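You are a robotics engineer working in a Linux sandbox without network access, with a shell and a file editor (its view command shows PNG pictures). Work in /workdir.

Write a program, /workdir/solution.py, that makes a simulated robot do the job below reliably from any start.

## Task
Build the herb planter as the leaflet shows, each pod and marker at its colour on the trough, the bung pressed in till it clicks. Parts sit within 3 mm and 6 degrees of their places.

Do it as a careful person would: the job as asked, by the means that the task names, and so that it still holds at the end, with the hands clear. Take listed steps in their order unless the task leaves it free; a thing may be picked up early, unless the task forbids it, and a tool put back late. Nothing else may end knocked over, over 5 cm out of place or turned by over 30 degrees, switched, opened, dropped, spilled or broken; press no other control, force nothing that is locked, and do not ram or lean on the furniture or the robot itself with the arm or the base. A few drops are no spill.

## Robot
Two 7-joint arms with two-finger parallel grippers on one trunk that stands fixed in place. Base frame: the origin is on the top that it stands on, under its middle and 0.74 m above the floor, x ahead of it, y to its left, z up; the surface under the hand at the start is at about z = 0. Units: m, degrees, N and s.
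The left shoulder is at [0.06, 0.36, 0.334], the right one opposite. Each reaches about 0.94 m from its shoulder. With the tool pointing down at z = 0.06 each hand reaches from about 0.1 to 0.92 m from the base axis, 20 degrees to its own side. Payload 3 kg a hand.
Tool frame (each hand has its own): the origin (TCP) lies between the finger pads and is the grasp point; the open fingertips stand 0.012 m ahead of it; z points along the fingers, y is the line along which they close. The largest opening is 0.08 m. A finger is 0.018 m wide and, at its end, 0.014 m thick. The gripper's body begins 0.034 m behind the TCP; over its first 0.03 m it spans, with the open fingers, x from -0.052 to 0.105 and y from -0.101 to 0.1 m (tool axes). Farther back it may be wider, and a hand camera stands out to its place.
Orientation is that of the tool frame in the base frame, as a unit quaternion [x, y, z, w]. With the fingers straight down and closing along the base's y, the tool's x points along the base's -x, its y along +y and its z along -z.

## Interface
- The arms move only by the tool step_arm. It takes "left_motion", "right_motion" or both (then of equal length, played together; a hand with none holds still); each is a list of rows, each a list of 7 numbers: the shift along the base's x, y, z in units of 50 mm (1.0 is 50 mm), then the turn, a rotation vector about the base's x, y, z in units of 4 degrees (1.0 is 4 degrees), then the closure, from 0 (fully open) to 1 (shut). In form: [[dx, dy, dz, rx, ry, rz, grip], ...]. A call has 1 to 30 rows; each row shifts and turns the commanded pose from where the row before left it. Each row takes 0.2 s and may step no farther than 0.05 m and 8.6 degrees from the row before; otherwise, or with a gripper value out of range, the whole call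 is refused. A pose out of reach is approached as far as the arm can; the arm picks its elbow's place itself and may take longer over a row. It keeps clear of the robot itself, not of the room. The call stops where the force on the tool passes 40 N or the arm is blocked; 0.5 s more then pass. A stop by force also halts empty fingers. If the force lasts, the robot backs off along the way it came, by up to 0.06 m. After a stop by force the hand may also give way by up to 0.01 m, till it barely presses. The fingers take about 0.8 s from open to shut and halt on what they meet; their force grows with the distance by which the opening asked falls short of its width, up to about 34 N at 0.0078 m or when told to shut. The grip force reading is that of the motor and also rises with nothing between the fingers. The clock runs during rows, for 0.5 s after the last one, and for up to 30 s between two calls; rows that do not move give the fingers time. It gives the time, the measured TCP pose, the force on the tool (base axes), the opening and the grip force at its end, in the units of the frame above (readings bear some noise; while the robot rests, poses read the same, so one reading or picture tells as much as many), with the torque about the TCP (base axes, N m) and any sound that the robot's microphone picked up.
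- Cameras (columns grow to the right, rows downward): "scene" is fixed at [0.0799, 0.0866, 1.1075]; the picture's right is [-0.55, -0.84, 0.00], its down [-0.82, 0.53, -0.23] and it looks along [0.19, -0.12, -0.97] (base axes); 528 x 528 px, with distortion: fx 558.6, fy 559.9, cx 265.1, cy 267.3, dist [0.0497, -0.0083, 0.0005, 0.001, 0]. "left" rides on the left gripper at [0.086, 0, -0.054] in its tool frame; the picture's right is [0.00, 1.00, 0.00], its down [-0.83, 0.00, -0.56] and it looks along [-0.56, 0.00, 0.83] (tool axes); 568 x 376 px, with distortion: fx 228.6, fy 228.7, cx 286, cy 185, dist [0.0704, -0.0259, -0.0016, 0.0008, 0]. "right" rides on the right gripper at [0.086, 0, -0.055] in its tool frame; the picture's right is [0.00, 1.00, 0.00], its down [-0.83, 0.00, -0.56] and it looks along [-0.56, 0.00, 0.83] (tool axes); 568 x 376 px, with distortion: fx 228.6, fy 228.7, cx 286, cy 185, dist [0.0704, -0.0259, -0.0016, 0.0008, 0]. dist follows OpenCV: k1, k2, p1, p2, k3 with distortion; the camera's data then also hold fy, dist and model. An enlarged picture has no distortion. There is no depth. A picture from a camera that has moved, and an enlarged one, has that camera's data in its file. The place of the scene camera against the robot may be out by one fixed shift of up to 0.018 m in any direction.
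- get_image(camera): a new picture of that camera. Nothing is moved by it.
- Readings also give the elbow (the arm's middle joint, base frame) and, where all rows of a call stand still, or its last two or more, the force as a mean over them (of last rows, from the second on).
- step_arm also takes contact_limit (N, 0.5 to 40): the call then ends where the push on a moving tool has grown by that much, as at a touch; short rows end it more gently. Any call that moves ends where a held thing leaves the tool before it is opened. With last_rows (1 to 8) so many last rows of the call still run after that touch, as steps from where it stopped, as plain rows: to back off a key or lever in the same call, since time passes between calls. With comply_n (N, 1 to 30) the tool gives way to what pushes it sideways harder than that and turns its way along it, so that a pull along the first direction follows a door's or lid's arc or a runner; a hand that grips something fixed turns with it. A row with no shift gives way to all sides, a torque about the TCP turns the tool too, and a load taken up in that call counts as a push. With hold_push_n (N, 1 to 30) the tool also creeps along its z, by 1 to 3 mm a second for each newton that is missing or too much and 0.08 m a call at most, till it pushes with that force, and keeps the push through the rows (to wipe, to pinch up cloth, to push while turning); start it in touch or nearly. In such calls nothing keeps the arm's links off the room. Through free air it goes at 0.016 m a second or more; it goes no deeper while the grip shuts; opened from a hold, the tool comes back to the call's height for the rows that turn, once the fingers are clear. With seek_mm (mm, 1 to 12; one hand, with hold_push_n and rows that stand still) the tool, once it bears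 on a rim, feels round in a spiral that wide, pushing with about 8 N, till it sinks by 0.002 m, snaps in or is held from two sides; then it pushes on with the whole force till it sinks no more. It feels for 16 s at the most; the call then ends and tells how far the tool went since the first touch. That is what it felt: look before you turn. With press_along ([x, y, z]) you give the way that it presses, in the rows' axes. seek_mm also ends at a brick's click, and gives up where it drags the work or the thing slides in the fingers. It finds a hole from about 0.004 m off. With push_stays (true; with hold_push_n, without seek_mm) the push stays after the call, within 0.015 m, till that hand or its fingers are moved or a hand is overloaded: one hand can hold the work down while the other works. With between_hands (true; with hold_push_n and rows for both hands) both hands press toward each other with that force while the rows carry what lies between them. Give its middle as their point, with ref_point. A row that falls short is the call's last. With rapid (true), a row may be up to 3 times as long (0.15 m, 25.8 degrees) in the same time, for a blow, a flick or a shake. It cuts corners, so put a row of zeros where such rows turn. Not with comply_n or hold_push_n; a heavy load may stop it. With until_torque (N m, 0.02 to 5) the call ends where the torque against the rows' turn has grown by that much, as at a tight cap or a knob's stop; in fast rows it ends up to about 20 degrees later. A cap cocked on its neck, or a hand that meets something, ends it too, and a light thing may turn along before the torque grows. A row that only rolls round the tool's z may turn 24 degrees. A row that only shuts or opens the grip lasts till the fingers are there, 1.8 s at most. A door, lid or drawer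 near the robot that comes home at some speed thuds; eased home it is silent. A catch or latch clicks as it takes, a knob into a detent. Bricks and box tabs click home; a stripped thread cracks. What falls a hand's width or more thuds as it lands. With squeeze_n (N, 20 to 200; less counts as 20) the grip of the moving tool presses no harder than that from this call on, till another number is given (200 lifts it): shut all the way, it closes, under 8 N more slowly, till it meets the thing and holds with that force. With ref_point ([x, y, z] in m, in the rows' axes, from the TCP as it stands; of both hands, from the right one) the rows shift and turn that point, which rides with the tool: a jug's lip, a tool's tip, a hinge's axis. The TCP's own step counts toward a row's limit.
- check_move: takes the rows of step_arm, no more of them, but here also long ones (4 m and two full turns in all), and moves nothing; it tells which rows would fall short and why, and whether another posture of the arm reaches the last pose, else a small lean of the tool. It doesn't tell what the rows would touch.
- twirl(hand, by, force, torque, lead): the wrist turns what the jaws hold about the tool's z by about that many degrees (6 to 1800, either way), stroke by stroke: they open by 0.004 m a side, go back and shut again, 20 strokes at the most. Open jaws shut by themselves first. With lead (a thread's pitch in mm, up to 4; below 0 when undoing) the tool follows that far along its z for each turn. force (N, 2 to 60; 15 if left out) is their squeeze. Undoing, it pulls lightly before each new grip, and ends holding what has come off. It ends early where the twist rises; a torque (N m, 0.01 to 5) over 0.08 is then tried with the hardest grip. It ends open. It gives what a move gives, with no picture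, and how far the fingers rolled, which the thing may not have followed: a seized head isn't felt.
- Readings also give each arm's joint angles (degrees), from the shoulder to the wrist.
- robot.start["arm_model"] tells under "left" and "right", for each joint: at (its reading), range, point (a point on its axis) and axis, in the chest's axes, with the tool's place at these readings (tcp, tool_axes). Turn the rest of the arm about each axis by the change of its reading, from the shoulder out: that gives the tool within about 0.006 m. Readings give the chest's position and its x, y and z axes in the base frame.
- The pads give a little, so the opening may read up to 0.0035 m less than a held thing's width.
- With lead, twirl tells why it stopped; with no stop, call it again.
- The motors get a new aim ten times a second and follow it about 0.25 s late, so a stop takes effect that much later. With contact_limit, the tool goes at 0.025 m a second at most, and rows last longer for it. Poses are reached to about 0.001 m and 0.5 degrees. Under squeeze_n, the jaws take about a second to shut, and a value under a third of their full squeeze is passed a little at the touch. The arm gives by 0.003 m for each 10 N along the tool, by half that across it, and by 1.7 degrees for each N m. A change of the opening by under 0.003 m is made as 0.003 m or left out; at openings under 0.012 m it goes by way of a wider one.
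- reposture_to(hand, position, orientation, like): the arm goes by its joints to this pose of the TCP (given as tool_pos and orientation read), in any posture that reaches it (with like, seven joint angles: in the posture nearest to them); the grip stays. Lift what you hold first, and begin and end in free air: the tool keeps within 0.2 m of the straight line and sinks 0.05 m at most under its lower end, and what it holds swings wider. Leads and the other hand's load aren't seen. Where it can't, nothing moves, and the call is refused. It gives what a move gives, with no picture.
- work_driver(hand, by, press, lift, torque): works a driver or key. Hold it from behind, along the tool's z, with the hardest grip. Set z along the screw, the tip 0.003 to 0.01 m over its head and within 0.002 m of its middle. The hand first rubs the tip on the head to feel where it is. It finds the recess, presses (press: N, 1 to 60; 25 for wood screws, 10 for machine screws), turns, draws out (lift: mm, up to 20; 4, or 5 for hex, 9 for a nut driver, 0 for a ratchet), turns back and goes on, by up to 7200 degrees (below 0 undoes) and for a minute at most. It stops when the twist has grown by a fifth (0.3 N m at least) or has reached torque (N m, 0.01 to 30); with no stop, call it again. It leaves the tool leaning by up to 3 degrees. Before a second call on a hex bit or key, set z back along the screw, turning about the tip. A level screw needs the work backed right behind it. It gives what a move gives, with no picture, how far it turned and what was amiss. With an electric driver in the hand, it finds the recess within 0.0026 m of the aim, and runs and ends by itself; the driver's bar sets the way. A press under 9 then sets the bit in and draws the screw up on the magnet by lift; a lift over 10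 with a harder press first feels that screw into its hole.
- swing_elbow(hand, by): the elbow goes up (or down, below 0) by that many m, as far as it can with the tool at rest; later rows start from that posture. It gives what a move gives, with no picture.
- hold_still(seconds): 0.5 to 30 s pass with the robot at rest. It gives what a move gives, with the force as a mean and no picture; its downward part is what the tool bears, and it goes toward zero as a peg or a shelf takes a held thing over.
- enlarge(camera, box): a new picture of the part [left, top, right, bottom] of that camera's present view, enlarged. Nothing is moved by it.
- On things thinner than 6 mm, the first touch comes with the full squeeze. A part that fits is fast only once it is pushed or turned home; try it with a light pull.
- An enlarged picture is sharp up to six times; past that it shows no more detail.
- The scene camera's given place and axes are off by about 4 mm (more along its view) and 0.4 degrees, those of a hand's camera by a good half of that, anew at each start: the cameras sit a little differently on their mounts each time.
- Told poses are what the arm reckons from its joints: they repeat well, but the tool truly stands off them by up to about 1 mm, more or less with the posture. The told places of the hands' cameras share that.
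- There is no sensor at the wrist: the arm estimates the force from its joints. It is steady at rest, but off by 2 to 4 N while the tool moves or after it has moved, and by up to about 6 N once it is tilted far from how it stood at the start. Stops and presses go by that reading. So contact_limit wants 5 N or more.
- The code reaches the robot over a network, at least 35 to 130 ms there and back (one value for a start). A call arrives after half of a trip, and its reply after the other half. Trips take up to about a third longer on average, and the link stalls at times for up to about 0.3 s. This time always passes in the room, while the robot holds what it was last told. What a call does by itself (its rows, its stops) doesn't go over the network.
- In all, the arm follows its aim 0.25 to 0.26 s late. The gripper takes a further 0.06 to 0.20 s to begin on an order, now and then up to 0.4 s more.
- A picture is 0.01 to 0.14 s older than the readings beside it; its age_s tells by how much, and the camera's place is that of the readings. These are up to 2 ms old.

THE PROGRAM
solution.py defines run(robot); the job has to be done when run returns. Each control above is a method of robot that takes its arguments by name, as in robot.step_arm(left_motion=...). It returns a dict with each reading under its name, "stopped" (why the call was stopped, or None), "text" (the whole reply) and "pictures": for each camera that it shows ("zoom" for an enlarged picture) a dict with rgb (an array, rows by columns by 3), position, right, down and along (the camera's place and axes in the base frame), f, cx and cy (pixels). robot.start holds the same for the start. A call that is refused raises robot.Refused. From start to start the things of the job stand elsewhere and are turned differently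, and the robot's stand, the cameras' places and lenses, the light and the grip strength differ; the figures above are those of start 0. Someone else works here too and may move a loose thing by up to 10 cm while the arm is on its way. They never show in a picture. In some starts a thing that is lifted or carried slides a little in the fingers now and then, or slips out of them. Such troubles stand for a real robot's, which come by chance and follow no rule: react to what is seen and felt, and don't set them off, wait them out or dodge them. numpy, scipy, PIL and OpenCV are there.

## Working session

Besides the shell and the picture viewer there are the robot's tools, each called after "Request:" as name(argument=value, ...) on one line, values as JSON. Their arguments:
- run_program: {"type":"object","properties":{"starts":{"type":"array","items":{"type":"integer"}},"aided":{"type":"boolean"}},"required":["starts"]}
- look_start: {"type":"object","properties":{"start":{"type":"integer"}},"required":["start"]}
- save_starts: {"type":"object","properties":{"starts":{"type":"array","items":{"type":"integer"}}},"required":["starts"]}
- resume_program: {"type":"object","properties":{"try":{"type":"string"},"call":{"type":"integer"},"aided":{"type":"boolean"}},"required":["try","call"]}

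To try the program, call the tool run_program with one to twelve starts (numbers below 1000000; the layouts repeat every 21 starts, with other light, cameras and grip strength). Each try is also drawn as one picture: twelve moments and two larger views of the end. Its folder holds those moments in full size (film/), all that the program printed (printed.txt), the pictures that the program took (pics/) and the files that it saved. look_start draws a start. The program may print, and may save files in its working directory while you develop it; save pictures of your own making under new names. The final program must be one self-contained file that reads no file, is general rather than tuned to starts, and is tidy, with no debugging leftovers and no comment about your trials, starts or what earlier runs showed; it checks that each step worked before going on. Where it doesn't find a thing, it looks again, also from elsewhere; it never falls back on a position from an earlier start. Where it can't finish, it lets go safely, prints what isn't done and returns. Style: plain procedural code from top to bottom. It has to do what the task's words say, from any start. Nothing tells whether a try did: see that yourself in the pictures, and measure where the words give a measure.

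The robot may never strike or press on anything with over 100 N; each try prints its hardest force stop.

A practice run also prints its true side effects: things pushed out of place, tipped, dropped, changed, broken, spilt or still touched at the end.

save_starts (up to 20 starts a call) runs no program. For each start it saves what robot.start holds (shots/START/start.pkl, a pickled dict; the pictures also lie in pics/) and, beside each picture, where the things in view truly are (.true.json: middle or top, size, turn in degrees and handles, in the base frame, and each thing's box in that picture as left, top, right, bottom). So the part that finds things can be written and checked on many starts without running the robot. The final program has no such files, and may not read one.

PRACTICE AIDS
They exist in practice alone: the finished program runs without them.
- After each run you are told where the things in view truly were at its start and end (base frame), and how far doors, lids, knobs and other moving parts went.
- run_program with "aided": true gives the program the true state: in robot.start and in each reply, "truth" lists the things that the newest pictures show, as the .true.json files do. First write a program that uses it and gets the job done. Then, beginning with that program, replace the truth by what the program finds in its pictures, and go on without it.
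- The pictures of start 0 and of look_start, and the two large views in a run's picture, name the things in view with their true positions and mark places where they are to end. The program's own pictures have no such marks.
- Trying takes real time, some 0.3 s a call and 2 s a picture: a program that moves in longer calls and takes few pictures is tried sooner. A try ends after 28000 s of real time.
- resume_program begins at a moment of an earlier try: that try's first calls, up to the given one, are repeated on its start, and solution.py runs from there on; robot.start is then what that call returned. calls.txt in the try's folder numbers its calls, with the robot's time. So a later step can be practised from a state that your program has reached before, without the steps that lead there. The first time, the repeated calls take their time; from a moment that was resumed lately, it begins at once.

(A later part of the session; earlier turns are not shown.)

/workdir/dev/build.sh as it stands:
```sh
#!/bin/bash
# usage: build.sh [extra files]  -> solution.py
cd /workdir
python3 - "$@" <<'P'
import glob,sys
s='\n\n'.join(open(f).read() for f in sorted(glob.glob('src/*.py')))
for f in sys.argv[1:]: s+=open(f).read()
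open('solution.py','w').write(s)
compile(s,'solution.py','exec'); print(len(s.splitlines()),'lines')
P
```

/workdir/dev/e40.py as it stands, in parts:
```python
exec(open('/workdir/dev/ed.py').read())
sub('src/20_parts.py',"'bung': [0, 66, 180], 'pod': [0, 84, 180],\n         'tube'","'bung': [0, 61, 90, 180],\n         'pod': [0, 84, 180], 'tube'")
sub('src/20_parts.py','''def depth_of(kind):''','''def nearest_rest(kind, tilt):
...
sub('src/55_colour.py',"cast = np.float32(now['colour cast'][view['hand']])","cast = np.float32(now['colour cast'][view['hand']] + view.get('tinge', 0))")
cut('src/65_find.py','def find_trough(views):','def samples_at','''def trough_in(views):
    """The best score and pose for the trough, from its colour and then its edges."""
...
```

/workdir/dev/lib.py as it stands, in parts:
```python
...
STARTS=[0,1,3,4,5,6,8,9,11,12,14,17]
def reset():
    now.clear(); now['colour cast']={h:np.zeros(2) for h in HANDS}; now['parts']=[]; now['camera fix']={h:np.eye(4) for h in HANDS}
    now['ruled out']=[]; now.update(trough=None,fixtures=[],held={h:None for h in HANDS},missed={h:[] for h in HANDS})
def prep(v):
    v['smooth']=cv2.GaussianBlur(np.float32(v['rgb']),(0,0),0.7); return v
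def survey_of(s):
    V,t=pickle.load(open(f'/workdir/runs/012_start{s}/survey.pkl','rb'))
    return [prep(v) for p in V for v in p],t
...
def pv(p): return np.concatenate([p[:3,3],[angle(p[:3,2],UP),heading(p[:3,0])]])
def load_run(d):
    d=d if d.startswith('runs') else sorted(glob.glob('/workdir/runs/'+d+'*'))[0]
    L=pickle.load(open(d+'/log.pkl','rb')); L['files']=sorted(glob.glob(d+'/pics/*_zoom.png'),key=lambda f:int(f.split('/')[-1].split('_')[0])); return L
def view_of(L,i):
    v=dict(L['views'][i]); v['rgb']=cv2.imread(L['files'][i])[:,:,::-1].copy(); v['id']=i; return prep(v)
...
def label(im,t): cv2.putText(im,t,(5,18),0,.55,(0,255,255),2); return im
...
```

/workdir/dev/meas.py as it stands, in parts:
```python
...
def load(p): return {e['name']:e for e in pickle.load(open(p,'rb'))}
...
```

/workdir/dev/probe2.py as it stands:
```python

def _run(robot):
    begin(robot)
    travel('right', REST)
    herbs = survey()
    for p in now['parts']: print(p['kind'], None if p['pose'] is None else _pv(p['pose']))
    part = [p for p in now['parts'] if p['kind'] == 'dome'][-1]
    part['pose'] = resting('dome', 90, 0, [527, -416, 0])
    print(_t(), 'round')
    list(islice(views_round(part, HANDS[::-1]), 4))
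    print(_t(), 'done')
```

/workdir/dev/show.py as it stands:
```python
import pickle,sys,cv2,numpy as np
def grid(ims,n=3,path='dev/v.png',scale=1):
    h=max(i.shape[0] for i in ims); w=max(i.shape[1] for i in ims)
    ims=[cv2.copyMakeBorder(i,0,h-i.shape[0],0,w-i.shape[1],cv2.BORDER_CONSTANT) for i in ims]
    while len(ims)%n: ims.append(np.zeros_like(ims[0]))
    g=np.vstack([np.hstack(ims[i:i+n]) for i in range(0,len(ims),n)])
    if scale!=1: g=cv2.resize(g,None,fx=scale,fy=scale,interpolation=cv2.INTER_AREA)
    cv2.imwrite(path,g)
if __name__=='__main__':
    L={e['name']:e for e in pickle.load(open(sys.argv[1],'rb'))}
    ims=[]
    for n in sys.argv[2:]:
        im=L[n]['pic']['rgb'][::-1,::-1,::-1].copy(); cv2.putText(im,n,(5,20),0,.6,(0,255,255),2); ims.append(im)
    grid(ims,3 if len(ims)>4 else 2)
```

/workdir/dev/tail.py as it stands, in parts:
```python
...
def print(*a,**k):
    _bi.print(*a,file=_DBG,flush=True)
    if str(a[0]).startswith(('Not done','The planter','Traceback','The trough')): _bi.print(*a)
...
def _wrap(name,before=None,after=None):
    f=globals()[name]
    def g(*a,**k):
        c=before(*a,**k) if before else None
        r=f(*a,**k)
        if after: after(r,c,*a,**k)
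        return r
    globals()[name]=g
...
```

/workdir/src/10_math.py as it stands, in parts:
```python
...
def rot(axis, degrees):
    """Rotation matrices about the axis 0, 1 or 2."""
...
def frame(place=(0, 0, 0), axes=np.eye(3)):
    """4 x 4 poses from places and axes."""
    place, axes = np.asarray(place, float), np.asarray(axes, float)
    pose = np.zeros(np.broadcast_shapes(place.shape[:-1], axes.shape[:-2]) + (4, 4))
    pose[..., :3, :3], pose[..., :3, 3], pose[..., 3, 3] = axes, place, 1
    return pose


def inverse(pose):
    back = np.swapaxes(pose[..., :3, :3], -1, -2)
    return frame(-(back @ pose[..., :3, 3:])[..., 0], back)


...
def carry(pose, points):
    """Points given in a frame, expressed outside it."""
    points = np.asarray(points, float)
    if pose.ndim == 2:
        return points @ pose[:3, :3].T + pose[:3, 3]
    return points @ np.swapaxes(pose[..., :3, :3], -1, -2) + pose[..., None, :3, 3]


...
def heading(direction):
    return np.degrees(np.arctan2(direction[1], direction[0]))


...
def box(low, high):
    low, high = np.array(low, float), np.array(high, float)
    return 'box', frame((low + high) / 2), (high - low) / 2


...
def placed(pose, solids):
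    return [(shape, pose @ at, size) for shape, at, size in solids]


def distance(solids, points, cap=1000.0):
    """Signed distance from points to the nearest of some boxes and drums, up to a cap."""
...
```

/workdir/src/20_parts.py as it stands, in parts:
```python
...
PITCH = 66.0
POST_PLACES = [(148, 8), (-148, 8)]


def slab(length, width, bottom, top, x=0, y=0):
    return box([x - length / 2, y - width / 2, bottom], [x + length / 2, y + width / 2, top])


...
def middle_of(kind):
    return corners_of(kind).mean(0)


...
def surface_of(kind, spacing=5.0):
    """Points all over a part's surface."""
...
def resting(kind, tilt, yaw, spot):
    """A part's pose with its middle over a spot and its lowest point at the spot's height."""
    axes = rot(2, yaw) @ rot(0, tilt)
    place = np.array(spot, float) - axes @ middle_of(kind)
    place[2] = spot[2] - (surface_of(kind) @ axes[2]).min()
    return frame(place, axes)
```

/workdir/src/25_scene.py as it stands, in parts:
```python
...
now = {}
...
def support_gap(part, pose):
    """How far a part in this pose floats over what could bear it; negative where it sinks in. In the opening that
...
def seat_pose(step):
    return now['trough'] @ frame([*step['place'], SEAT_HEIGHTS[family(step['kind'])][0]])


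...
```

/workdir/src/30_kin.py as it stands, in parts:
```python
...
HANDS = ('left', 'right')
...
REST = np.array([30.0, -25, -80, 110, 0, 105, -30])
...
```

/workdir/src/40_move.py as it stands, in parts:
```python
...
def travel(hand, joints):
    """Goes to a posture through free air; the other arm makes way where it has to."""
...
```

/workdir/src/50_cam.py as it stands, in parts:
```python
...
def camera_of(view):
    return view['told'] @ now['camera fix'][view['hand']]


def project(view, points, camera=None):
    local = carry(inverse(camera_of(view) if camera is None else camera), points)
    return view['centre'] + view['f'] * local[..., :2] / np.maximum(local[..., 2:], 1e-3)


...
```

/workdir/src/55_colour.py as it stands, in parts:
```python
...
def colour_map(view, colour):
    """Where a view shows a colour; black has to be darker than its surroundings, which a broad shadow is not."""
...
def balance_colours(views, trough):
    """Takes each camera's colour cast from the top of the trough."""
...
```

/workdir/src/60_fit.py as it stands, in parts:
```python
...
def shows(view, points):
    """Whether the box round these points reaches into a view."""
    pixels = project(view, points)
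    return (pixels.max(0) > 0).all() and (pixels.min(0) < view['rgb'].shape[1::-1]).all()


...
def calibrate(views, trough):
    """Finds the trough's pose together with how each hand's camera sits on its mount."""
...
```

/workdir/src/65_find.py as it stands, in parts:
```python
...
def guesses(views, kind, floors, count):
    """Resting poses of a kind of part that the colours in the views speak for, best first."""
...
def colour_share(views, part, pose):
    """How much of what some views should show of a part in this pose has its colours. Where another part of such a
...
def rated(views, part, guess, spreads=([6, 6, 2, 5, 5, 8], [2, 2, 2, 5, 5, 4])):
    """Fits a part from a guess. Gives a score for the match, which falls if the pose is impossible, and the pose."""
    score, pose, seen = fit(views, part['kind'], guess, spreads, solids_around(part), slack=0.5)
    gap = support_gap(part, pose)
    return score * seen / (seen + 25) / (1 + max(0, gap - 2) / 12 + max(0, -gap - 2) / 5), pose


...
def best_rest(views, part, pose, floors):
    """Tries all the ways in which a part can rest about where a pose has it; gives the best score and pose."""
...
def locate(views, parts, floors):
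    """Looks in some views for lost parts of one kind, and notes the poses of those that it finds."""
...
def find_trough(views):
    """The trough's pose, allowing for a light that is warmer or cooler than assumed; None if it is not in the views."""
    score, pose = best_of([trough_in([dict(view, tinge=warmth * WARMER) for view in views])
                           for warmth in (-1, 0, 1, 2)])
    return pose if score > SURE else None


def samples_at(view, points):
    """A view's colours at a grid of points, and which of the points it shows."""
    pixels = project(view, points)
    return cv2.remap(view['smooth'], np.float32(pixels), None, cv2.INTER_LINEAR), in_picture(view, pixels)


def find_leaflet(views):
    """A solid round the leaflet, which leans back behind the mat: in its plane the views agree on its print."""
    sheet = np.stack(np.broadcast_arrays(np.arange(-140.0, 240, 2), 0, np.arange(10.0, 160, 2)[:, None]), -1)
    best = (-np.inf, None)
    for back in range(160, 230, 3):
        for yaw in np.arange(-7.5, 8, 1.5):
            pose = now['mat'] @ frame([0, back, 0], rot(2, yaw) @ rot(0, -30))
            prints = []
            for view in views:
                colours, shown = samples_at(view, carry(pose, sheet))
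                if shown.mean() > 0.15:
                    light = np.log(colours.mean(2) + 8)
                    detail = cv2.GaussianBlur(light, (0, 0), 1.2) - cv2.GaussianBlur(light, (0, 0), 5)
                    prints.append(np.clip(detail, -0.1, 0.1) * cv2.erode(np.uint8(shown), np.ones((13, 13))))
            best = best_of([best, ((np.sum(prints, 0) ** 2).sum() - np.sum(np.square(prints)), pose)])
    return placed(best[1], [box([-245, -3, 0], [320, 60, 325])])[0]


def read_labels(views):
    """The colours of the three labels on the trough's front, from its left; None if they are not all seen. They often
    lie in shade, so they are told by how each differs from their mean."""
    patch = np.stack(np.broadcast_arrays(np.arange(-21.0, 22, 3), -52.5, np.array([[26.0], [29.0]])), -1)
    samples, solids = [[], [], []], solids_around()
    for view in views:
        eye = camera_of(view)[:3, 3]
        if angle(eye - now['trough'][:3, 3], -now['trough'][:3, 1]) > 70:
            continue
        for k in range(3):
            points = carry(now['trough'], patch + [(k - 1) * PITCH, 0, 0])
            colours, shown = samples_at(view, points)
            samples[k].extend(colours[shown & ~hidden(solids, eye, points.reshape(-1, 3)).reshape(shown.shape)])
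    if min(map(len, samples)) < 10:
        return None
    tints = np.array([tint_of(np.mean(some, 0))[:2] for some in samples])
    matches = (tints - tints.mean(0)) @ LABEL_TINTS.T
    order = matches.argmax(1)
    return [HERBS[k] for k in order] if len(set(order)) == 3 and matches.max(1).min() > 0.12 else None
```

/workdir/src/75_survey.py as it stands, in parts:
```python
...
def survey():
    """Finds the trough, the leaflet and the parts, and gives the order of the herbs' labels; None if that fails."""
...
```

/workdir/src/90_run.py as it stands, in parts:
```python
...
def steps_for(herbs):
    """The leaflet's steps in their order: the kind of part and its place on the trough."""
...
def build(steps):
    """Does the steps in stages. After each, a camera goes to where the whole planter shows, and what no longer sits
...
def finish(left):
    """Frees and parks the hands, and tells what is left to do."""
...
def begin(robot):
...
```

Request:
resume_program(try="078_start212", call=510)

```text
start 212: the program ran to its end; ended at 1244 s after 3 calls; force stops 0; side effects: none; picture: runs/079_start212/film.png
truly, at the start (base frame, m): herb planter trough middle [0.362, -0.133, 0.041], turned -91.0 degrees; pot plate middle [0.258, -0.111, 0.018], turned -96.0 degrees; pot basket middle [0.264, -0.366, 0.038], turned -91.0 degrees; seedling dome middle [0.265, -0.494, 0.037], turned 121.0 degrees; basil pod middle [0.35, 0.092, 0.042], turned -91.0 degrees; basil marker middle [0.316, 0.158, 0.034], turned -91.0 degrees; pot basket middle [0.356, -0.368, 0.038], turned -91.0 degrees; seedling dome middle [0.354, -0.463, 0.037], turned -91.0 degrees; thyme pod middle [0.456, 0.076, 0.042], turned -26.0 degrees; thyme marker middle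 [0.371, 0.157, 0.034], turned -91.0 degrees; pot basket middle [0.485, -0.365, 0.038], turned 149.0 degrees; seedling dome middle [0.447, -0.54, 0.033], turned 36.0 degrees; chives pod middle [0.222, 0.087, 0.042], turned 69.0 degrees; chives marker middle [0.261, 0.16, 0.034], turned -91.0 degrees; gauge tube middle [0.278, 0.224, 0.052], turned -91.0 degrees; level float middle [0.343, 0.223, 0.06], turned -91.0 degrees
truly, at the end (base frame, m): herb planter trough middle [0.362, -0.133, 0.041], turned -91.0 degrees; pot plate middle [0.37, -0.133, 0.074], turned -91.0 degrees; pot basket middle [0.369, -0.2, 0.063], turned -35.0 degrees; seedling dome middle [0.37, -0.133, 0.108], turned -166.0 degrees; basil pod middle [0.371, -0.068, 0.071], turned -93.0 degrees; basil marker middle [0.316, 0.158, 0.034], turned -91.0 degrees; pot basket middle [0.371, -0.133, 0.063], turned -44.0 degrees; seedling dome middle [0.372, -0.067, 0.108], turned -67.0 degrees; thyme pod middle [0.37, -0.134, 0.071], turned -72.0 degrees; thyme marker middle [0.371, 0.157, 0.034], turned -91.0 degrees; pot basket middle [0.372, -0.067, 0.063], turned -168.0 degrees; seedling dome middle [0.527, -0.416, 0.029], turned 127.0 degrees; chives pod middle [0.368, -0.199, 0.071], turned 10.0 degrees; chives marker middle [0.261, 0.16, 0.034], turned -91.0 degrees; gauge tube middle [0.278, 0.224, 0.052], turned -91.0 degrees; level float middle [0.343, 0.223, 0.06], turned -91.0 degrees
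Traceback (most recent call last):
  File "solution.py", line 2529, in run
    try: _run(robot)
         ~~~~^^^^^^^
  File "solution.py", line 2551, in _run
    herbs = survey()
  File "solution.py", line 2475, in g
    r=f(*a,**k)
  File "solution.py", line 1874, in survey
    views, trough = sight_trough(('left', 'left', 'right'))
                    ~~~~~~~~~~~~^^^^^^^^^^^^^^^^^^^^^^^^^^^
  File "solution.py", line 1861, in sight_trough
    views += views_from(hand, target, bearing, 5, 470)
             ~~~~~~~~~~^^^^^^^^^^^^^^^^^^^^^^^^^^^^^^^
  File "solution.py", line 1844, in views_from
    return wide_views(hand) if aim_camera(hand, np.array(target, float), bearing, slant, reach) else []
           ~~~~~~~~~~^^^^^^
  File "solution.py", line 897, in wide_views
    height, width = now['lens'][hand]['rgb'].shape[:2]
                    ~~~~~~~~~~~^^^^^^
KeyError: 'left'
Traceback (most recent call last):
  File "solution.py", line 2529, in run
    try: _run(robot)
         ~~~~^^^^^^^
  File "solution.py", line 2551, in _run
    herbs = survey()
  File "solution.py", line 2475, in g
    r=f(*a,**k)
  File "solution.py", line 1874, in survey
    views, trough = sight_trough(('left', 'left', 'right'))
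                    ~~~~~~~~~~~~^^^^^^^^^^^^^^^^^^^^^^^^^^^
  File "solution.py", line 1861, in sight_trough
    views += views_from(hand, target, bearing, 5, 470)
             ~~~~~~~~~~^^^^^^^^^^^^^^^^^^^^^^^^^^^^^^^
  File "solution.py", line 1844, in views_from
    return wide_views(hand) if aim_camera(hand, np.array(target, float), bearing, slant, reach) else []
           ~~~~~~~~~~^^^^^^
  File "solution.py", line 897, in wide_views
    height, width = now['lens'][hand]['rgb'].shape[:2]
                    ~~~~~~~~~~~^^^^^^
KeyError: 'left'
```

```bash
cd /workdir && sed -i "s/^    begin(robot)$/    begin(robot)\n    now['lens'] = {h: robot.get_image(camera=h)['pictures'][h] for h in HANDS}/" dev/probe2.py && dev/build.sh dev/tail.py dev/probe2.py
```

```text
2558 lines
```

Request:
resume_program(try="078_start212", call=510)

```text
start 212: the program ran to its end; ended at 1561 s after 79 calls; force stops 0; side effects: none; picture: runs/080_start212/film.png
truly, at the start (base frame, m): herb planter trough middle [0.362, -0.133, 0.041], turned -91.0 degrees; pot plate middle [0.258, -0.111, 0.018], turned -96.0 degrees; pot basket middle [0.264, -0.366, 0.038], turned -91.0 degrees; seedling dome middle [0.265, -0.494, 0.037], turned 121.0 degrees; basil pod middle [0.35, 0.092, 0.042], turned -91.0 degrees; basil marker middle [0.316, 0.158, 0.034], turned -91.0 degrees; pot basket middle [0.356, -0.368, 0.038], turned -91.0 degrees; seedling dome middle [0.354, -0.463, 0.037], turned -91.0 degrees; thyme pod middle [0.456, 0.076, 0.042], turned -26.0 degrees; thyme marker middle [0.371, 0.157, 0.034], turned -91.0 degrees; pot basket middle [0.485, -0.365, 0.038], turned 149.0 degrees; seedling dome middle [0.447, -0.54, 0.033], turned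 36.0 degrees; chives pod middle [0.222, 0.087, 0.042], turned 69.0 degrees; chives marker middle [0.261, 0.16, 0.034], turned -91.0 degrees; gauge tube middle [0.278, 0.224, 0.052], turned -91.0 degrees; level float middle [0.343, 0.223, 0.06], turned -91.0 degrees
truly, at the end (base frame, m): herb planter trough middle [0.362, -0.133, 0.041], turned -91.0 degrees; pot plate middle [0.37, -0.133, 0.074], turned -91.0 degrees; pot basket middle [0.369, -0.2, 0.063], turned -35.0 degrees; seedling dome middle [0.37, -0.133, 0.108], turned -166.0 degrees; basil pod middle [0.371, -0.068, 0.071], turned -93.0 degrees; basil marker middle [0.316, 0.158, 0.034], turned -91.0 degrees; pot basket middle [0.371, -0.133, 0.063], turned -44.0 degrees; seedling dome middle [0.372, -0.067, 0.108], turned -67.0 degrees; thyme pod middle [0.37, -0.134, 0.071], turned -72.0 degrees; thyme marker middle [0.371, 0.157, 0.034], turned -91.0 degrees; pot basket middle [0.372, -0.067, 0.063], turned -168.0 degrees; seedling dome middle [0.527, -0.416, 0.029], turned 127.0 degrees; chives pod middle [0.368, -0.199, 0.071], turned 10.0 degrees; chives marker middle [0.261, 0.16, 0.034], turned -91.0 degrees; gauge tube middle [0.278, 0.224, 0.052], turned -91.0 degrees; level float middle [0.343, 0.223, 0.06], turned -91.0 degrees
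```

```bash
cd /workdir && cp dev/final_v12.py solution.py && export OMP_NUM_THREADS=1 OPENBLAS_NUM_THREADS=1 && cut -c1-330 runs/080_start212/debug.txt; cat dev/spot.py; python3 dev/spot.py 080_start212 527,-416,29 r=55 s=200
```

```text
[1508  28] survey ['green', 'purple', 'yellow'] [ 361.97 -132.66    1.23    0.08  -91.44] {'left': array([ 0.03, -0.05]), 'right': array([ 0.02, -0.06])} {'left': array([ 2.05,  3.48,  2.25,  0.24, -0.04,  0.04]), 'right': array([ 1.21,  1.7 , -1.82,  0.33, -0.1 ,  0.13])}
    plate LOST | basket LOST | basket LOST | basket LOST | green pod LOST | purple pod LOST | yellow pod LOST | dome 0.27 t128 | dome LOST | dome LOST | green marker 0.64 | purple marker 0.65 | yellow marker 0.59 | bung 0.51 | tube 0.52 | float 0.79 | post 0.81 | post 0.69 | bar 0.80
plate None
basket None
basket None
basket None
green pod None
purple pod None
yellow pod None
dome [ 24.75 230.87  52.06 128.48 176.63]
dome None
dome None
green marker [316.11 158.88  11.95   0.16 -91.36]
purple marker [371.14 157.69  12.02   0.13 -91.4 ]
yellow marker [261.07 159.79  12.22   0.07 -91.5 ]
bung [ 248.98 -273.3    10.44    0.01  100.48]
tube [277.75 224.19  11.07   0.03  12.85]
float [342.54 222.92  11.12   0.3    8.94]
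post [442.44 221.01  11.23   0.24 -27.58]
post [440.99 156.16  11.29   0.2  -27.52]
bar [ 479.57 -135.23   50.65    0.08  -91.27]
[1508  28] round
[1560  32] done
cpu 670
# usage: spot.py RUN x,y,z [x,y,z ...] [from=N] : crops round points in all of a run's pictures
import sys,glob,json,cv2,numpy as np
sys.path.insert(0,'/workdir/dev')
from show import grid
d=sys.argv[1]; pts=[np.array(a.split(','),float) for a in sys.argv[2:] if ',' in a]
opt=dict(a.split('=') for a in sys.argv[2:] if '=' in a)
times=[l.split()[1] for l in open(d+'/calls.txt') if 'enlarge' in l]
files=sorted(glob.glob(d+'/pics/*_zoom.png'),key=lambda f:int(f.split('/')[-1].split('_')[0]))
ims=[]; S=int(opt.get('s',150))
for k,P in enumerate(pts):
  for i,f in enumerate(files):
    if not float(opt.get('from',0))<=float(times[i])<=float(opt.get('to',1e9)): continue
    c=json.load(open(f[:-3]+'json')); c=c.get('camera',c) if isinstance(c.get('camera'),dict) else c
    R=np.array([c['right'],c['down'],c['along']]); l=R@(P-1000*np.array(c['position']))
    if l[2]<20: continue
    im=cv2.imread(f); x,y=np.array([c['cx'],c['cy']])+c['f']*l[:2]/l[2]; r=int(float(opt.get('r',45))*c['f']/l[2])
    if not(-r*.4<x<im.shape[1]+r*.4 and -r*.4<y<im.shape[0]+r*.4): continue
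    b=2*r+2; im=cv2.copyMakeBorder(im,b,b,b,b,cv2.BORDER_CONSTANT); x,y=int(x)+b,int(y)+b
    im=cv2.resize(im[y-r:y+r,x-r:x+r],(S,S),interpolation=cv2.INTER_AREA)[::-1,::-1].copy()
    cv2.putText(im,'%d:%d %ss'%(k,i,times[i].split('.')[0]),(3,14),0,.45,(0,255,255),1); ims.append(im)
print(len(ims)); grid(ims,1250//S)Traceback (most recent call last):
  File "/workdir/dev/spot.py", line 7, in <module>
    times=[l.split()[1] for l in open(d+'/calls.txt') if 'enlarge' in l]
                                 ~~~~^^^^^^^^^^^^^^^^
FileNotFoundError: [Errno 2] No such file or directory: '080_start212/calls.txt'
```

View /workdir/dev/v.png

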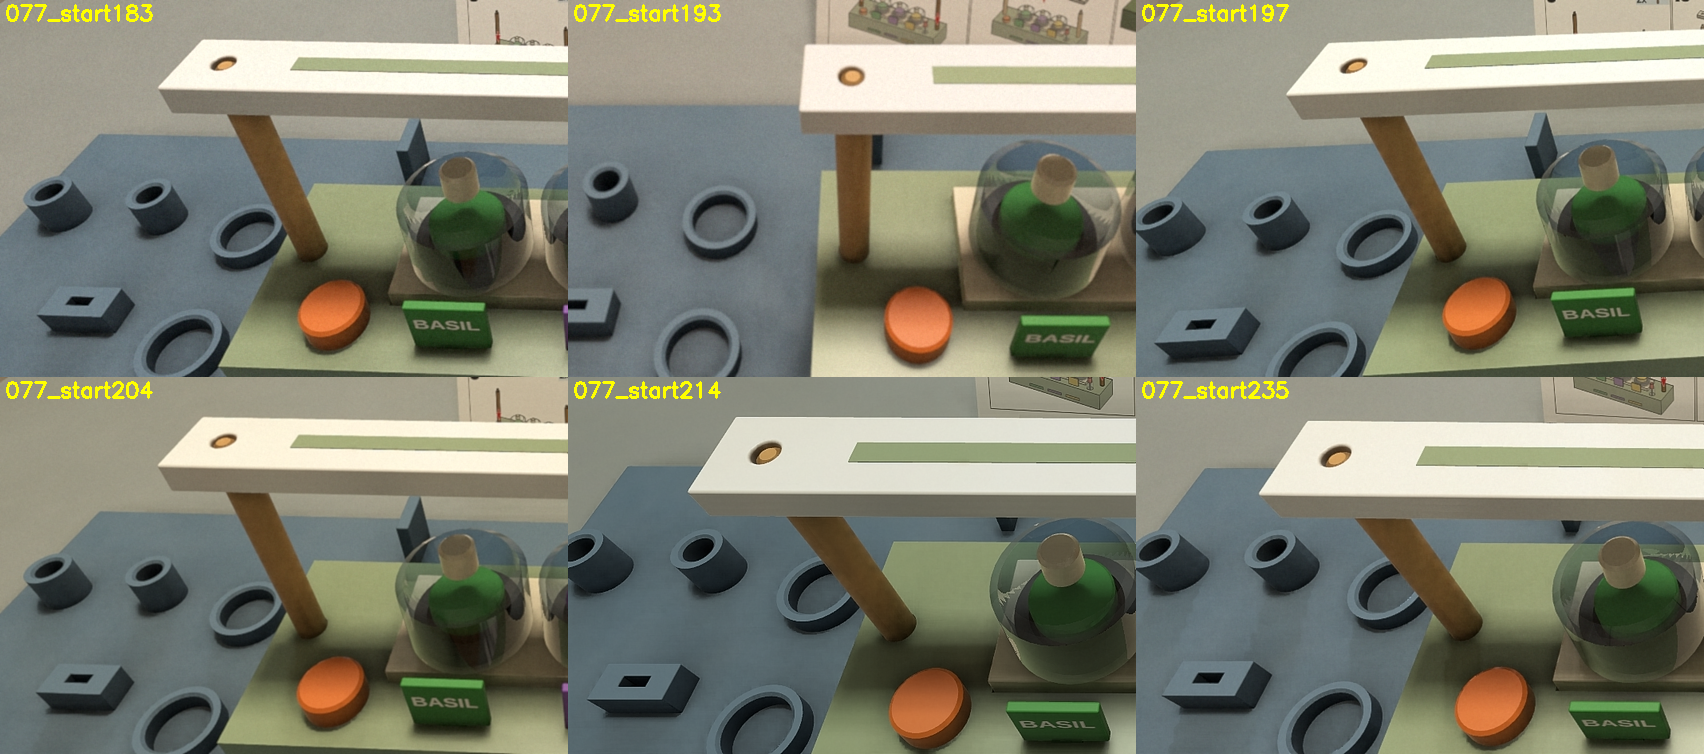

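```bash
cd /workdir && python3 dev/spot.py runs/080_start212 527,-416,29 r=55 s=205
```

```text
12
```

View /workdir/dev/v.png

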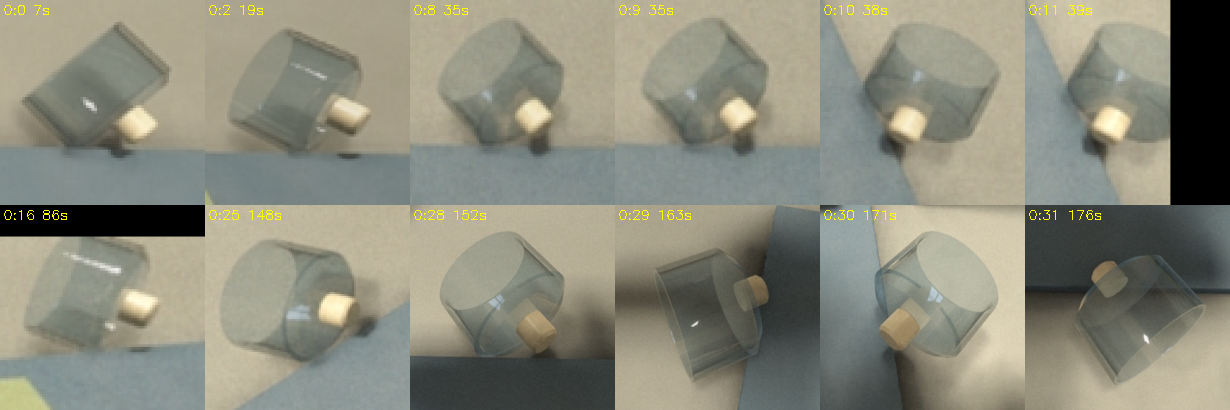

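```bash
cd /workdir && export OMP_NUM_THREADS=1 OPENBLAS_NUM_THREADS=1 && cat > dev/t212.py <<'E'
exec(open('/workdir/dev/lib.py').read())
L=load_run('080_start212'); reset(); now.update(pickle.loads(pickle.dumps(L['world'])))
V=[view_of(L,i) for i in range(28)]; C=[view_of(L,i) for i in range(28,32)]
steps=steps_for(['green','purple','yellow'])
for st,p in list(zip(steps,now['parts']))[:9]: p['pose']=seat_pose(st); p['seat']=st
part=now['parts'][9]; part['pose']=None
E
cat > /tmp/a.py <<'E'
exec(open('/workdir/dev/t212.py').read())
s,p=best_rest(V,part,resting('dome',90,0,[527,-416,0]),(0,10)); print(s,pv(p),colour_share(V,part,p))
s2,p2=best_rest(C[:2],part,p,(0,10)); print(s2,pv(p2),colour_share(C[:2],part,p2))
t=time.time(); G=guesses(V,'dome',(0,10),6); print(time.time()-t)
for sc,tilt,q in G: print('%.2f'%sc,tilt,carry(q,middle_of('dome')).round())
ims=[]
for i in (0,2,8,10,25,27):
    ims+=[V[i]['rgb'][::-1,::-1,::-1].copy(),cv2.cvtColor(np.uint8(255*colour_map(V[i],'cream'))[::-1,::-1],cv2.COLOR_GRAY2BGR)]
grid([cv2.resize(i,None,fx=.6,fy=.6,interpolation=cv2.INTER_AREA) for i in ims],4)
E
python3 /tmp/a.py
```

```text
0.1211018672922798 [ 549.1  -400.12   30.11   89.23  -52.99] 0.87717897
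0.1325795097045774 [ 547.83 -400.28   31.63   90.28  -53.4 ] 0.7415379
1.3672833442687988
0.75 90 [ 505. -411.   30.]
0.58 139 [ 512. -421.   35.]
0.57 0 [ 57. 229.  26.]
0.56 90 [ 27. 233.  40.]
0.55 90 [541. -46.  40.]
0.49 90 [544.  56.  40.]
0.49 0 [501.  13.  26.]
0.48 139 [ 52. 264.  35.]
0.43 0 [651. 262.  36.]
0.36 139 [138. 318.  35.]
```

View /workdir/dev/v.png

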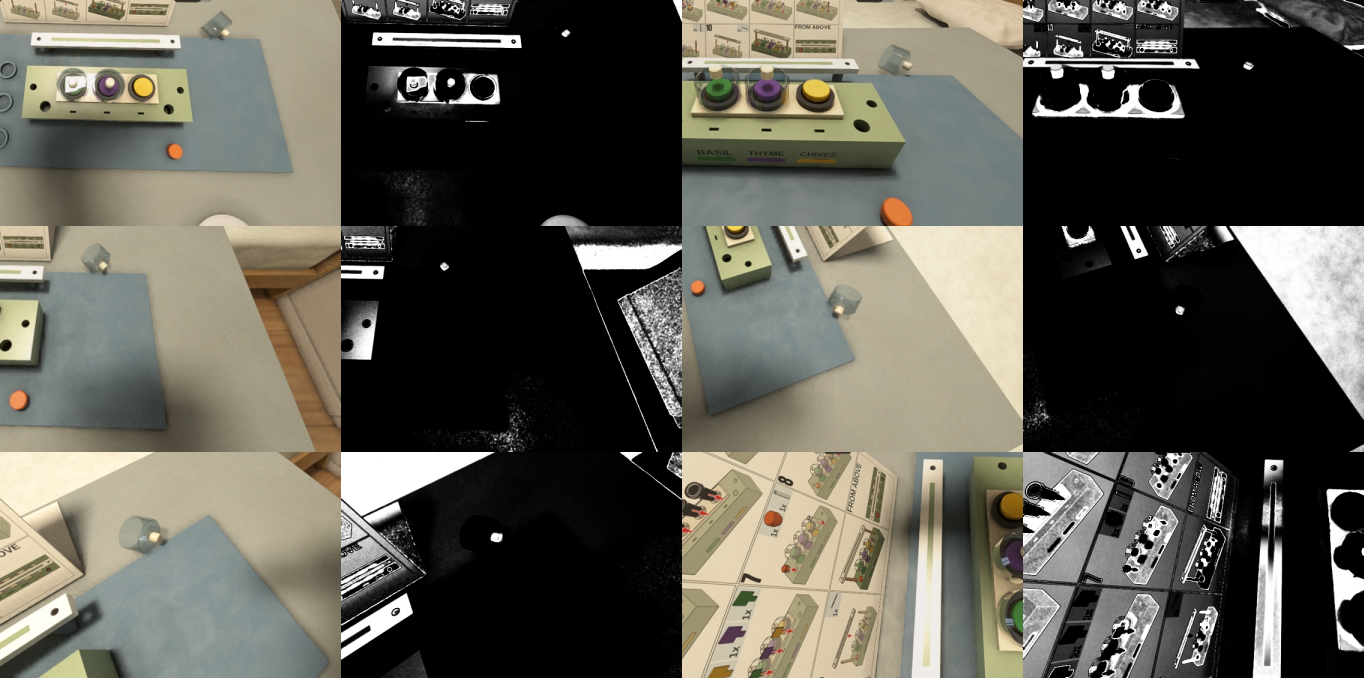

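```bash
cd /workdir && export OMP_NUM_THREADS=1 OPENBLAS_NUM_THREADS=1 && cat > /tmp/a.py <<'E'
exec(open('/workdir/dev/t212.py').read())
fx=now['fixtures']; leaf=fx[-1]
now['fixtures']=fx[:-1]+[box([2000,0,0],[2001,1,1])]
s,p=best_rest(V,part,resting('dome',90,0,[527,-416,0]),(0,10)); print('no leaflet',s,pv(p),support_gap(part,p),carry(inverse(now['mat']),carry(p,middle_of('dome'))))
print('close',rated(C[:2],part,p)[0])
t=time.time(); locate(V,[part],(0,10)); print('locate without leaflet',part['pose'] is not None and pv(part['pose']),time.time()-t); part['pose']=None
now['fixtures']=fx
print('with leaflet gap',support_gap(part,p),distance([leaf],carry(p,surface_of('dome')),30).min())
print(carry(inverse(now['mat']),leaf[1][:3,3]),leaf[2])
ims=[]
for i in (0,1,2,3,8,25,26,27):
    v=V[i]; im=v['rgb'][:,:,::-1].copy(); h=leaf[2]
    P=[(x,-h[1],z) for x in np.linspace(-h[0],h[0],60) for z in (-h[2],h[2])]+[(x,-h[1],z) for x in (-h[0],h[0]) for z in np.linspace(-h[2],h[2],40)]
    P=carry(leaf[1],P); P=P[carry(inverse(camera_of(v)),P)[:,2]>10]
    for a in project(v,P):
        if abs(a).max()<3000: cv2.circle(im,(int(a[0]),int(a[1])),2,(255,0,255),-1)
    ims.append(cv2.resize(im[::-1,::-1],None,fx=.7,fy=.7,interpolation=cv2.INTER_AREA))
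grid(ims,4)
E
python3 /tmp/a.py
```

```text
no leaflet 0.5227537795748074 [ 549.1  -400.14   30.16   89.27  -53.01] 0.66082513 [279.14 173.09  29.18]
close 0.5346946581878064
locate without leaflet [ 549.37 -400.17   29.7    89.35  -53.03] 9.345428705215454
with leaflet gap -18.474195 -18.474195
[ 37.5  289.93 126.48] [282.5  31.5 162.5]
```

View /workdir/dev/v.png

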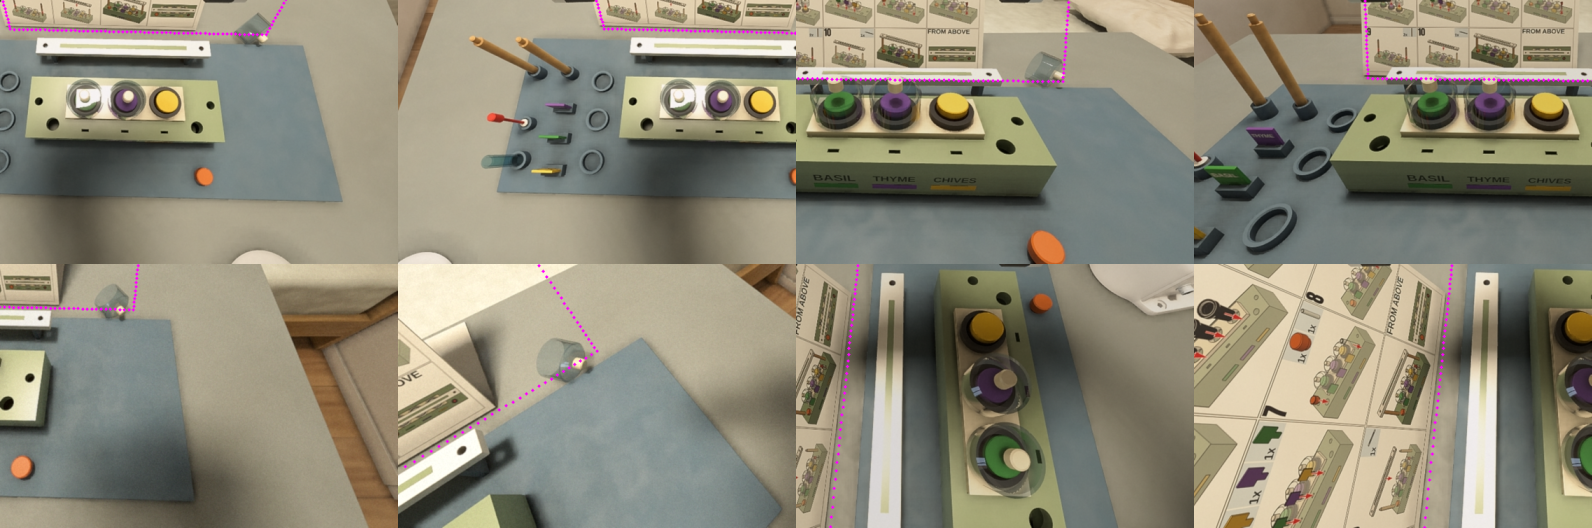

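```bash
cd /workdir && export OMP_NUM_THREADS=1 OPENBLAS_NUM_THREADS=1 && ls runs/012_start*/survey.pkl | wc -l; ls runs/*/pics -d | head; ls shots | wc -l; cat dev/leaf3.py; cat > /tmp/a.py <<'E'
exec(open('/workdir/dev/t212.py').read())
sets=[(212,V[:16],now['mat'],dict(now['camera fix']),dict(now['colour cast']))]
for s in STARTS:
    reset(); W,t=survey_of(s); tr=find_trough(W[:4])
    if tr is None: tr=find_trough(W)
    balance_colours(W,tr); tr=calibrate(W,tr); sets.append((s,W,tr,dict(now['camera fix']),dict(now['colour cast'])))
out=[]
for s,W,mat,fix,cast in sets:
    reset(); now.update({'mat':mat,'camera fix':fix,'colour cast':cast}); leaf=find_leaflet(W)
    pose=leaf[1]@frame([-37.5,-28.5,-162.5]); out.append((s,[{k:x for k,x in v.items() if k!='smooth'} for v in W],mat,fix,cast,pose)); print(s,len(W),carry(inverse(mat),pose[:3,3]),flush=True)
pickle.dump(out,open('/tmp/leafsets.pkl','wb'))
E
time python3 /tmp/a.py
```

```text
12
runs/002_start1/pics
runs/080_start212/pics
20
exec(open('/workdir/dev/lib.py').read())
D={}
for k in (0,1): D.update(pickle.load(open('dev/lab%d.pkl'%k,'rb')))
for d,e in list(D.items())[int(sys.argv[1])::2]:
    reset(); now.update({'trough':e['trough'],'mat':e['trough'],'camera fix':e['fix'],'colour cast':e['cast']})
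    V=plain_views(d,'llllllllrrrrrrrr'); s=int(d.split('start')[1])
    sh,at,size=find_leaflet(V); p=inverse(now['mat'])@at@frame(-np.array([37.5,28.5,162.5]))
    print(s%21,s,'%.0f %.1f'%(p[1,3],heading(p[:3,0])),flush=True)
212 16 [ -0. 184.  -0.]
0 16 [  0. 190.   0.]
1 16 [  0. 178.   0.]
3 16 [  0. 190.  -0.]
4 16 [  0. 184.   0.]
5 16 [ -0. 196.  -0.]
6 16 [  0. 202.  -0.]
8 16 [  0. 187.  -0.]
9 16 [  0. 178.   0.]
11 16 [  0. 190.   0.]
12 16 [ -0. 193.  -0.]
14 16 [ -0. 181.  -0.]
17 16 [  0. 190.   0.]
real	2m52.571s
user	2m51.576s
sys	0m0.956s
```

```bash
cd /workdir && export OMP_NUM_THREADS=1 OPENBLAS_NUM_THREADS=1 && cat > /tmp/b.py <<'E'
exec(open('/workdir/dev/lib.py').read())
ims=[]
X=np.arange(-330.0,420,2)
sheet=np.stack(np.broadcast_arrays(X,0,np.arange(0.0,220,2)[:,None]),-1)
for s,W,mat,fix,cast,pose in pickle.load(open('/tmp/leafsets.pkl','rb')):
    reset(); now.update({'mat':mat,'camera fix':fix,'colour cast':cast}); S=0;N=1e-6; prints=[]
    for v in W:
        c,sh=samples_at(prep(v),carry(pose,sheet)); S=S+c*sh[...,None]; N=N+sh
        light=np.log(c.mean(2)+8); d=cv2.GaussianBlur(light,(0,0),1.2)-cv2.GaussianBlur(light,(0,0),5)
        prints.append(np.clip(d,-.1,.1)*cv2.erode(np.uint8(sh),np.ones((13,13))))
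    A=(np.sum(prints,0)**2-np.sum(np.square(prints),0))
    im=np.uint8(S/N[...,None])[::-1,:,::-1].copy(); a=cv2.cvtColor(np.uint8(np.clip(128+1500*cv2.GaussianBlur(A,(0,0),2),0,255))[::-1],cv2.COLOR_GRAY2BGR)
    for x in range(-300,401,100): cv2.line(im,((x+330)//2,0),((x+330)//2,8),(0,0,255),1)
    ims.append(label(np.vstack([im,a]),str(s)))
grid(ims,4)
E
python3 /tmp/b.py
```

```text
(no output)
```

View /workdir/dev/v.png

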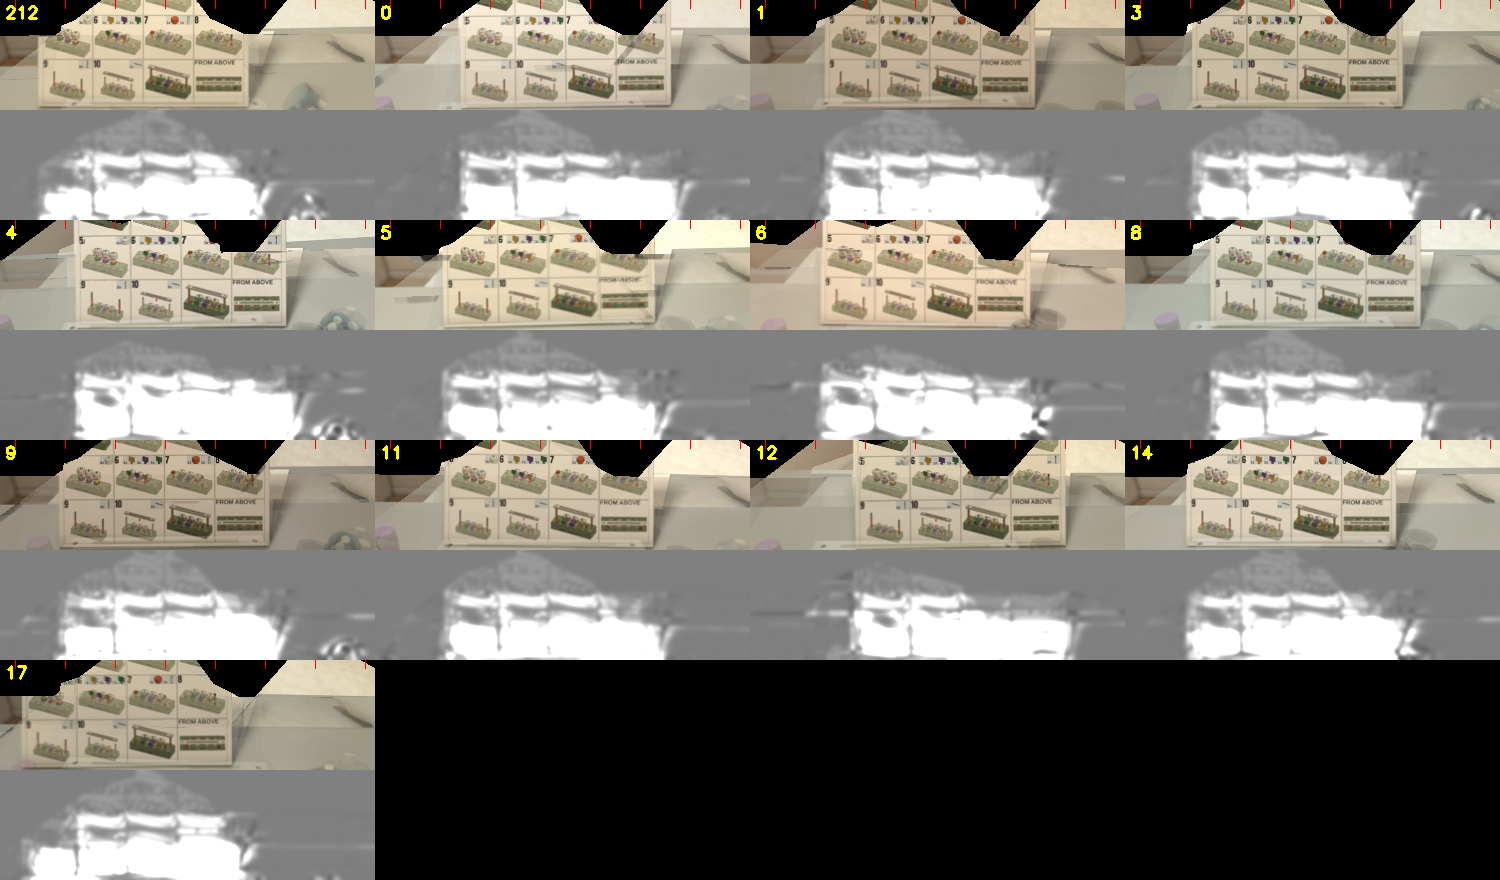

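```bash
cd /workdir && export OMP_NUM_THREADS=1 OPENBLAS_NUM_THREADS=1 && python3 - <<'E'
p='src/65_find.py'; s=open(p).read()
a=s.index("def find_leaflet"); b=s.index("def read_labels")
s=s[:a]+'''def shared_print(views, pose, along, up):
    """For a grid on the x-z plane of a pose, how much the views agree on what is printed there."""
    grid, prints = carry(pose, np.stack(np.broadcast_arrays(along, 0, up[:, None]), -1)), []
    for view in views:
        if shows(view, grid[::9, ::9].reshape(-1, 3)):
            colours, shown = samples_at(view, grid)
            light = np.log(colours.mean(2) + 8)
            detail = cv2.GaussianBlur(light, (0, 0), 1.2) - cv2.GaussianBlur(light, (0, 0), 5)
            prints.append(np.clip(detail, -0.1, 0.1) * cv2.erode(np.uint8(shown), np.ones((13, 13))))
    prints = np.reshape(prints, (-1, len(up), len(along)))
    return prints.sum(0) ** 2 - (prints ** 2).sum(0)


def find_leaflet(views):
    """A solid round the leaflet, which leans back behind the mat: first its plane, then its stretch of that plane."""
    planes = [now['mat'] @ frame([0, back, 0], rot(2, yaw) @ rot(0, -30))
              for back in range(160, 230, 3) for yaw in np.arange(-7.5, 8, 1.5)]
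    plane = max(planes, key=lambda at: shared_print(views, at, np.arange(-140, 240, 2), np.arange(10, 160, 2)).sum())
    along = np.arange(-400, 400, 2)
    printed = cv2.GaussianBlur(shared_print(views, plane, along, np.arange(30, 120, 2)), (0, 0), 1) > 0.02
    middle = along[np.convolve(printed.mean(0), np.ones(LEAFLET_WIDTH // 2), 'same').argmax()]
    return placed(plane, [slab(LEAFLET_WIDTH + 30, 63, 0, 325, middle, 28.5)])[0]


'''+s[b:]
open(p,'w').write(s)
p='src/20_parts.py'; s=open(p).read()
s=s.replace("POST_PLACES = [(148, 8), (-148, 8)]\n","POST_PLACES = [(148, 8), (-148, 8)]\nLEAFLET_WIDTH = 420\n"); open(p,'w').write(s)
E
cat > /tmp/b.py <<'E'
exec(open('/workdir/dev/lib.py').read())
T={212:-44,0:52,1:30,3:14,4:32,5:18,6:22,8:52,9:0,11:18,12:90,14:2,17:-76}
R={}
along=np.arange(-400,400,2)
for s,W,mat,fix,cast,pose in pickle.load(open('/tmp/leafsets.pkl','rb')):
    reset(); now.update({'mat':mat,'camera fix':fix,'colour cast':cast}); W=[prep(v) for v in W]
    for z in ((10,100),(30,120),(50,130),(60,160),(100,170)):
        A=shared_print(W,pose,along,np.arange(*z,2))
        for bl in (1,3):
            for th in (0.003,0.007,0.02,0.05):
                m=along[np.convolve((cv2.GaussianBlur(A,(0,0),bl)>th).mean(0),np.ones(210),'same').argmax()]
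                R.setdefault((z,bl,th),[]).append(m-T[s])
for k,v in sorted(R.items(),key=lambda kv:np.ptp(kv[1]))[:14]: print(k,np.array(v))
print(np.array(R[((30,120),1,0.02)]))
E
python3 /tmp/b.py
```

```text
((30, 120), 1, 0.007) [ 2 -2 -2  0  0 -2 -2 -2 -2  0 -2  0 12]
((50, 130), 1, 0.007) [ 2 -2 -2  0  0 -4 -2 -2 -2  0 -2  0 12]
((30, 120), 1, 0.003) [ 2 -2 -2 -2  0 -2 -2 -2 -4 -2  0  0 14]
((30, 120), 3, 0.05) [18  4 10 12  2  4  4  6 10  8  0 12 18]
((50, 130), 1, 0.003) [ 2 -2 -2 -2  0 -2  0 -2 -4 -2  2  0 14]
((10, 100), 1, 0.003) [ 2 -2 -2 10 18 -2 -4 -2  6 -2  0  0  8]
((10, 100), 1, 0.007) [12 -2 -2 12 18 -2 -4 -2  8  0  0  0 10]
((10, 100), 3, 0.05) [30  6 10 14 16  8  4  6 16 10  4 12 22]
((100, 170), 3, 0.007) [ 2 -6 -2 -6  0 -8 -2 -6 -4 -4 -4 -2 18]
((10, 100), 1, 0.05) [32 10 12 14 12 10  2  2 12 12  4 12 16]
((10, 100), 3, 0.003) [  0  -6  -6  -8  20  -6 -10 -10  -2  -6   2  -6   6]
((30, 120), 1, 0.05) [40 10 10 12 12 10  0  2 10 12  2 12 14]
((10, 100), 1, 0.02) [34  0 12 14 16  0  0  0 12  2 -8 12 14]
((30, 120), 1, 0.02) [40  0  0  2  0 -2  0  0  8  2 -2  2 12]
[40  0  0  2  0 -2  0  0  8  2 -2  2 12]
```

```bash
cd /workdir && sed -i 's/np.arange(30, 120, 2)), (0, 0), 1) > 0.02/np.arange(40, 130, 2)), (0, 0), 1) > 0.006/; s/LEAFLET_WIDTH + 30, 63/LEAFLET_WIDTH + 40, 63/' src/65_find.py && cat > dev/probe3.py <<'E'

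def _run(robot):
    begin(robot)
    now['lens'] = {h: robot.get_image(camera=h)['pictures'][h] for h in HANDS}
    every = now['parts']; now['parts'] = every[9:]
    travel('right', REST)
    herbs = survey()
    now['parts'] = every; steps = steps_for(herbs)
    for st, p in list(zip(steps, every))[:9]: p.update(pose=seat_pose(st), seat=st, checked=True)
    finish(build(steps))
E
cat >> dev/tail.py <<'E'
_wrap('find_leaflet',after=lambda r,c,v:print('leaflet',carry(inverse(now['mat']),carry(r[1],[0,-28.5,-162.5])).round(),'%.1f'%heading((inverse(now['mat'])@r[1])[:3,0])))
E
dev/build.sh dev/tail.py dev/probe3.py
```

```text
2564 lines
```

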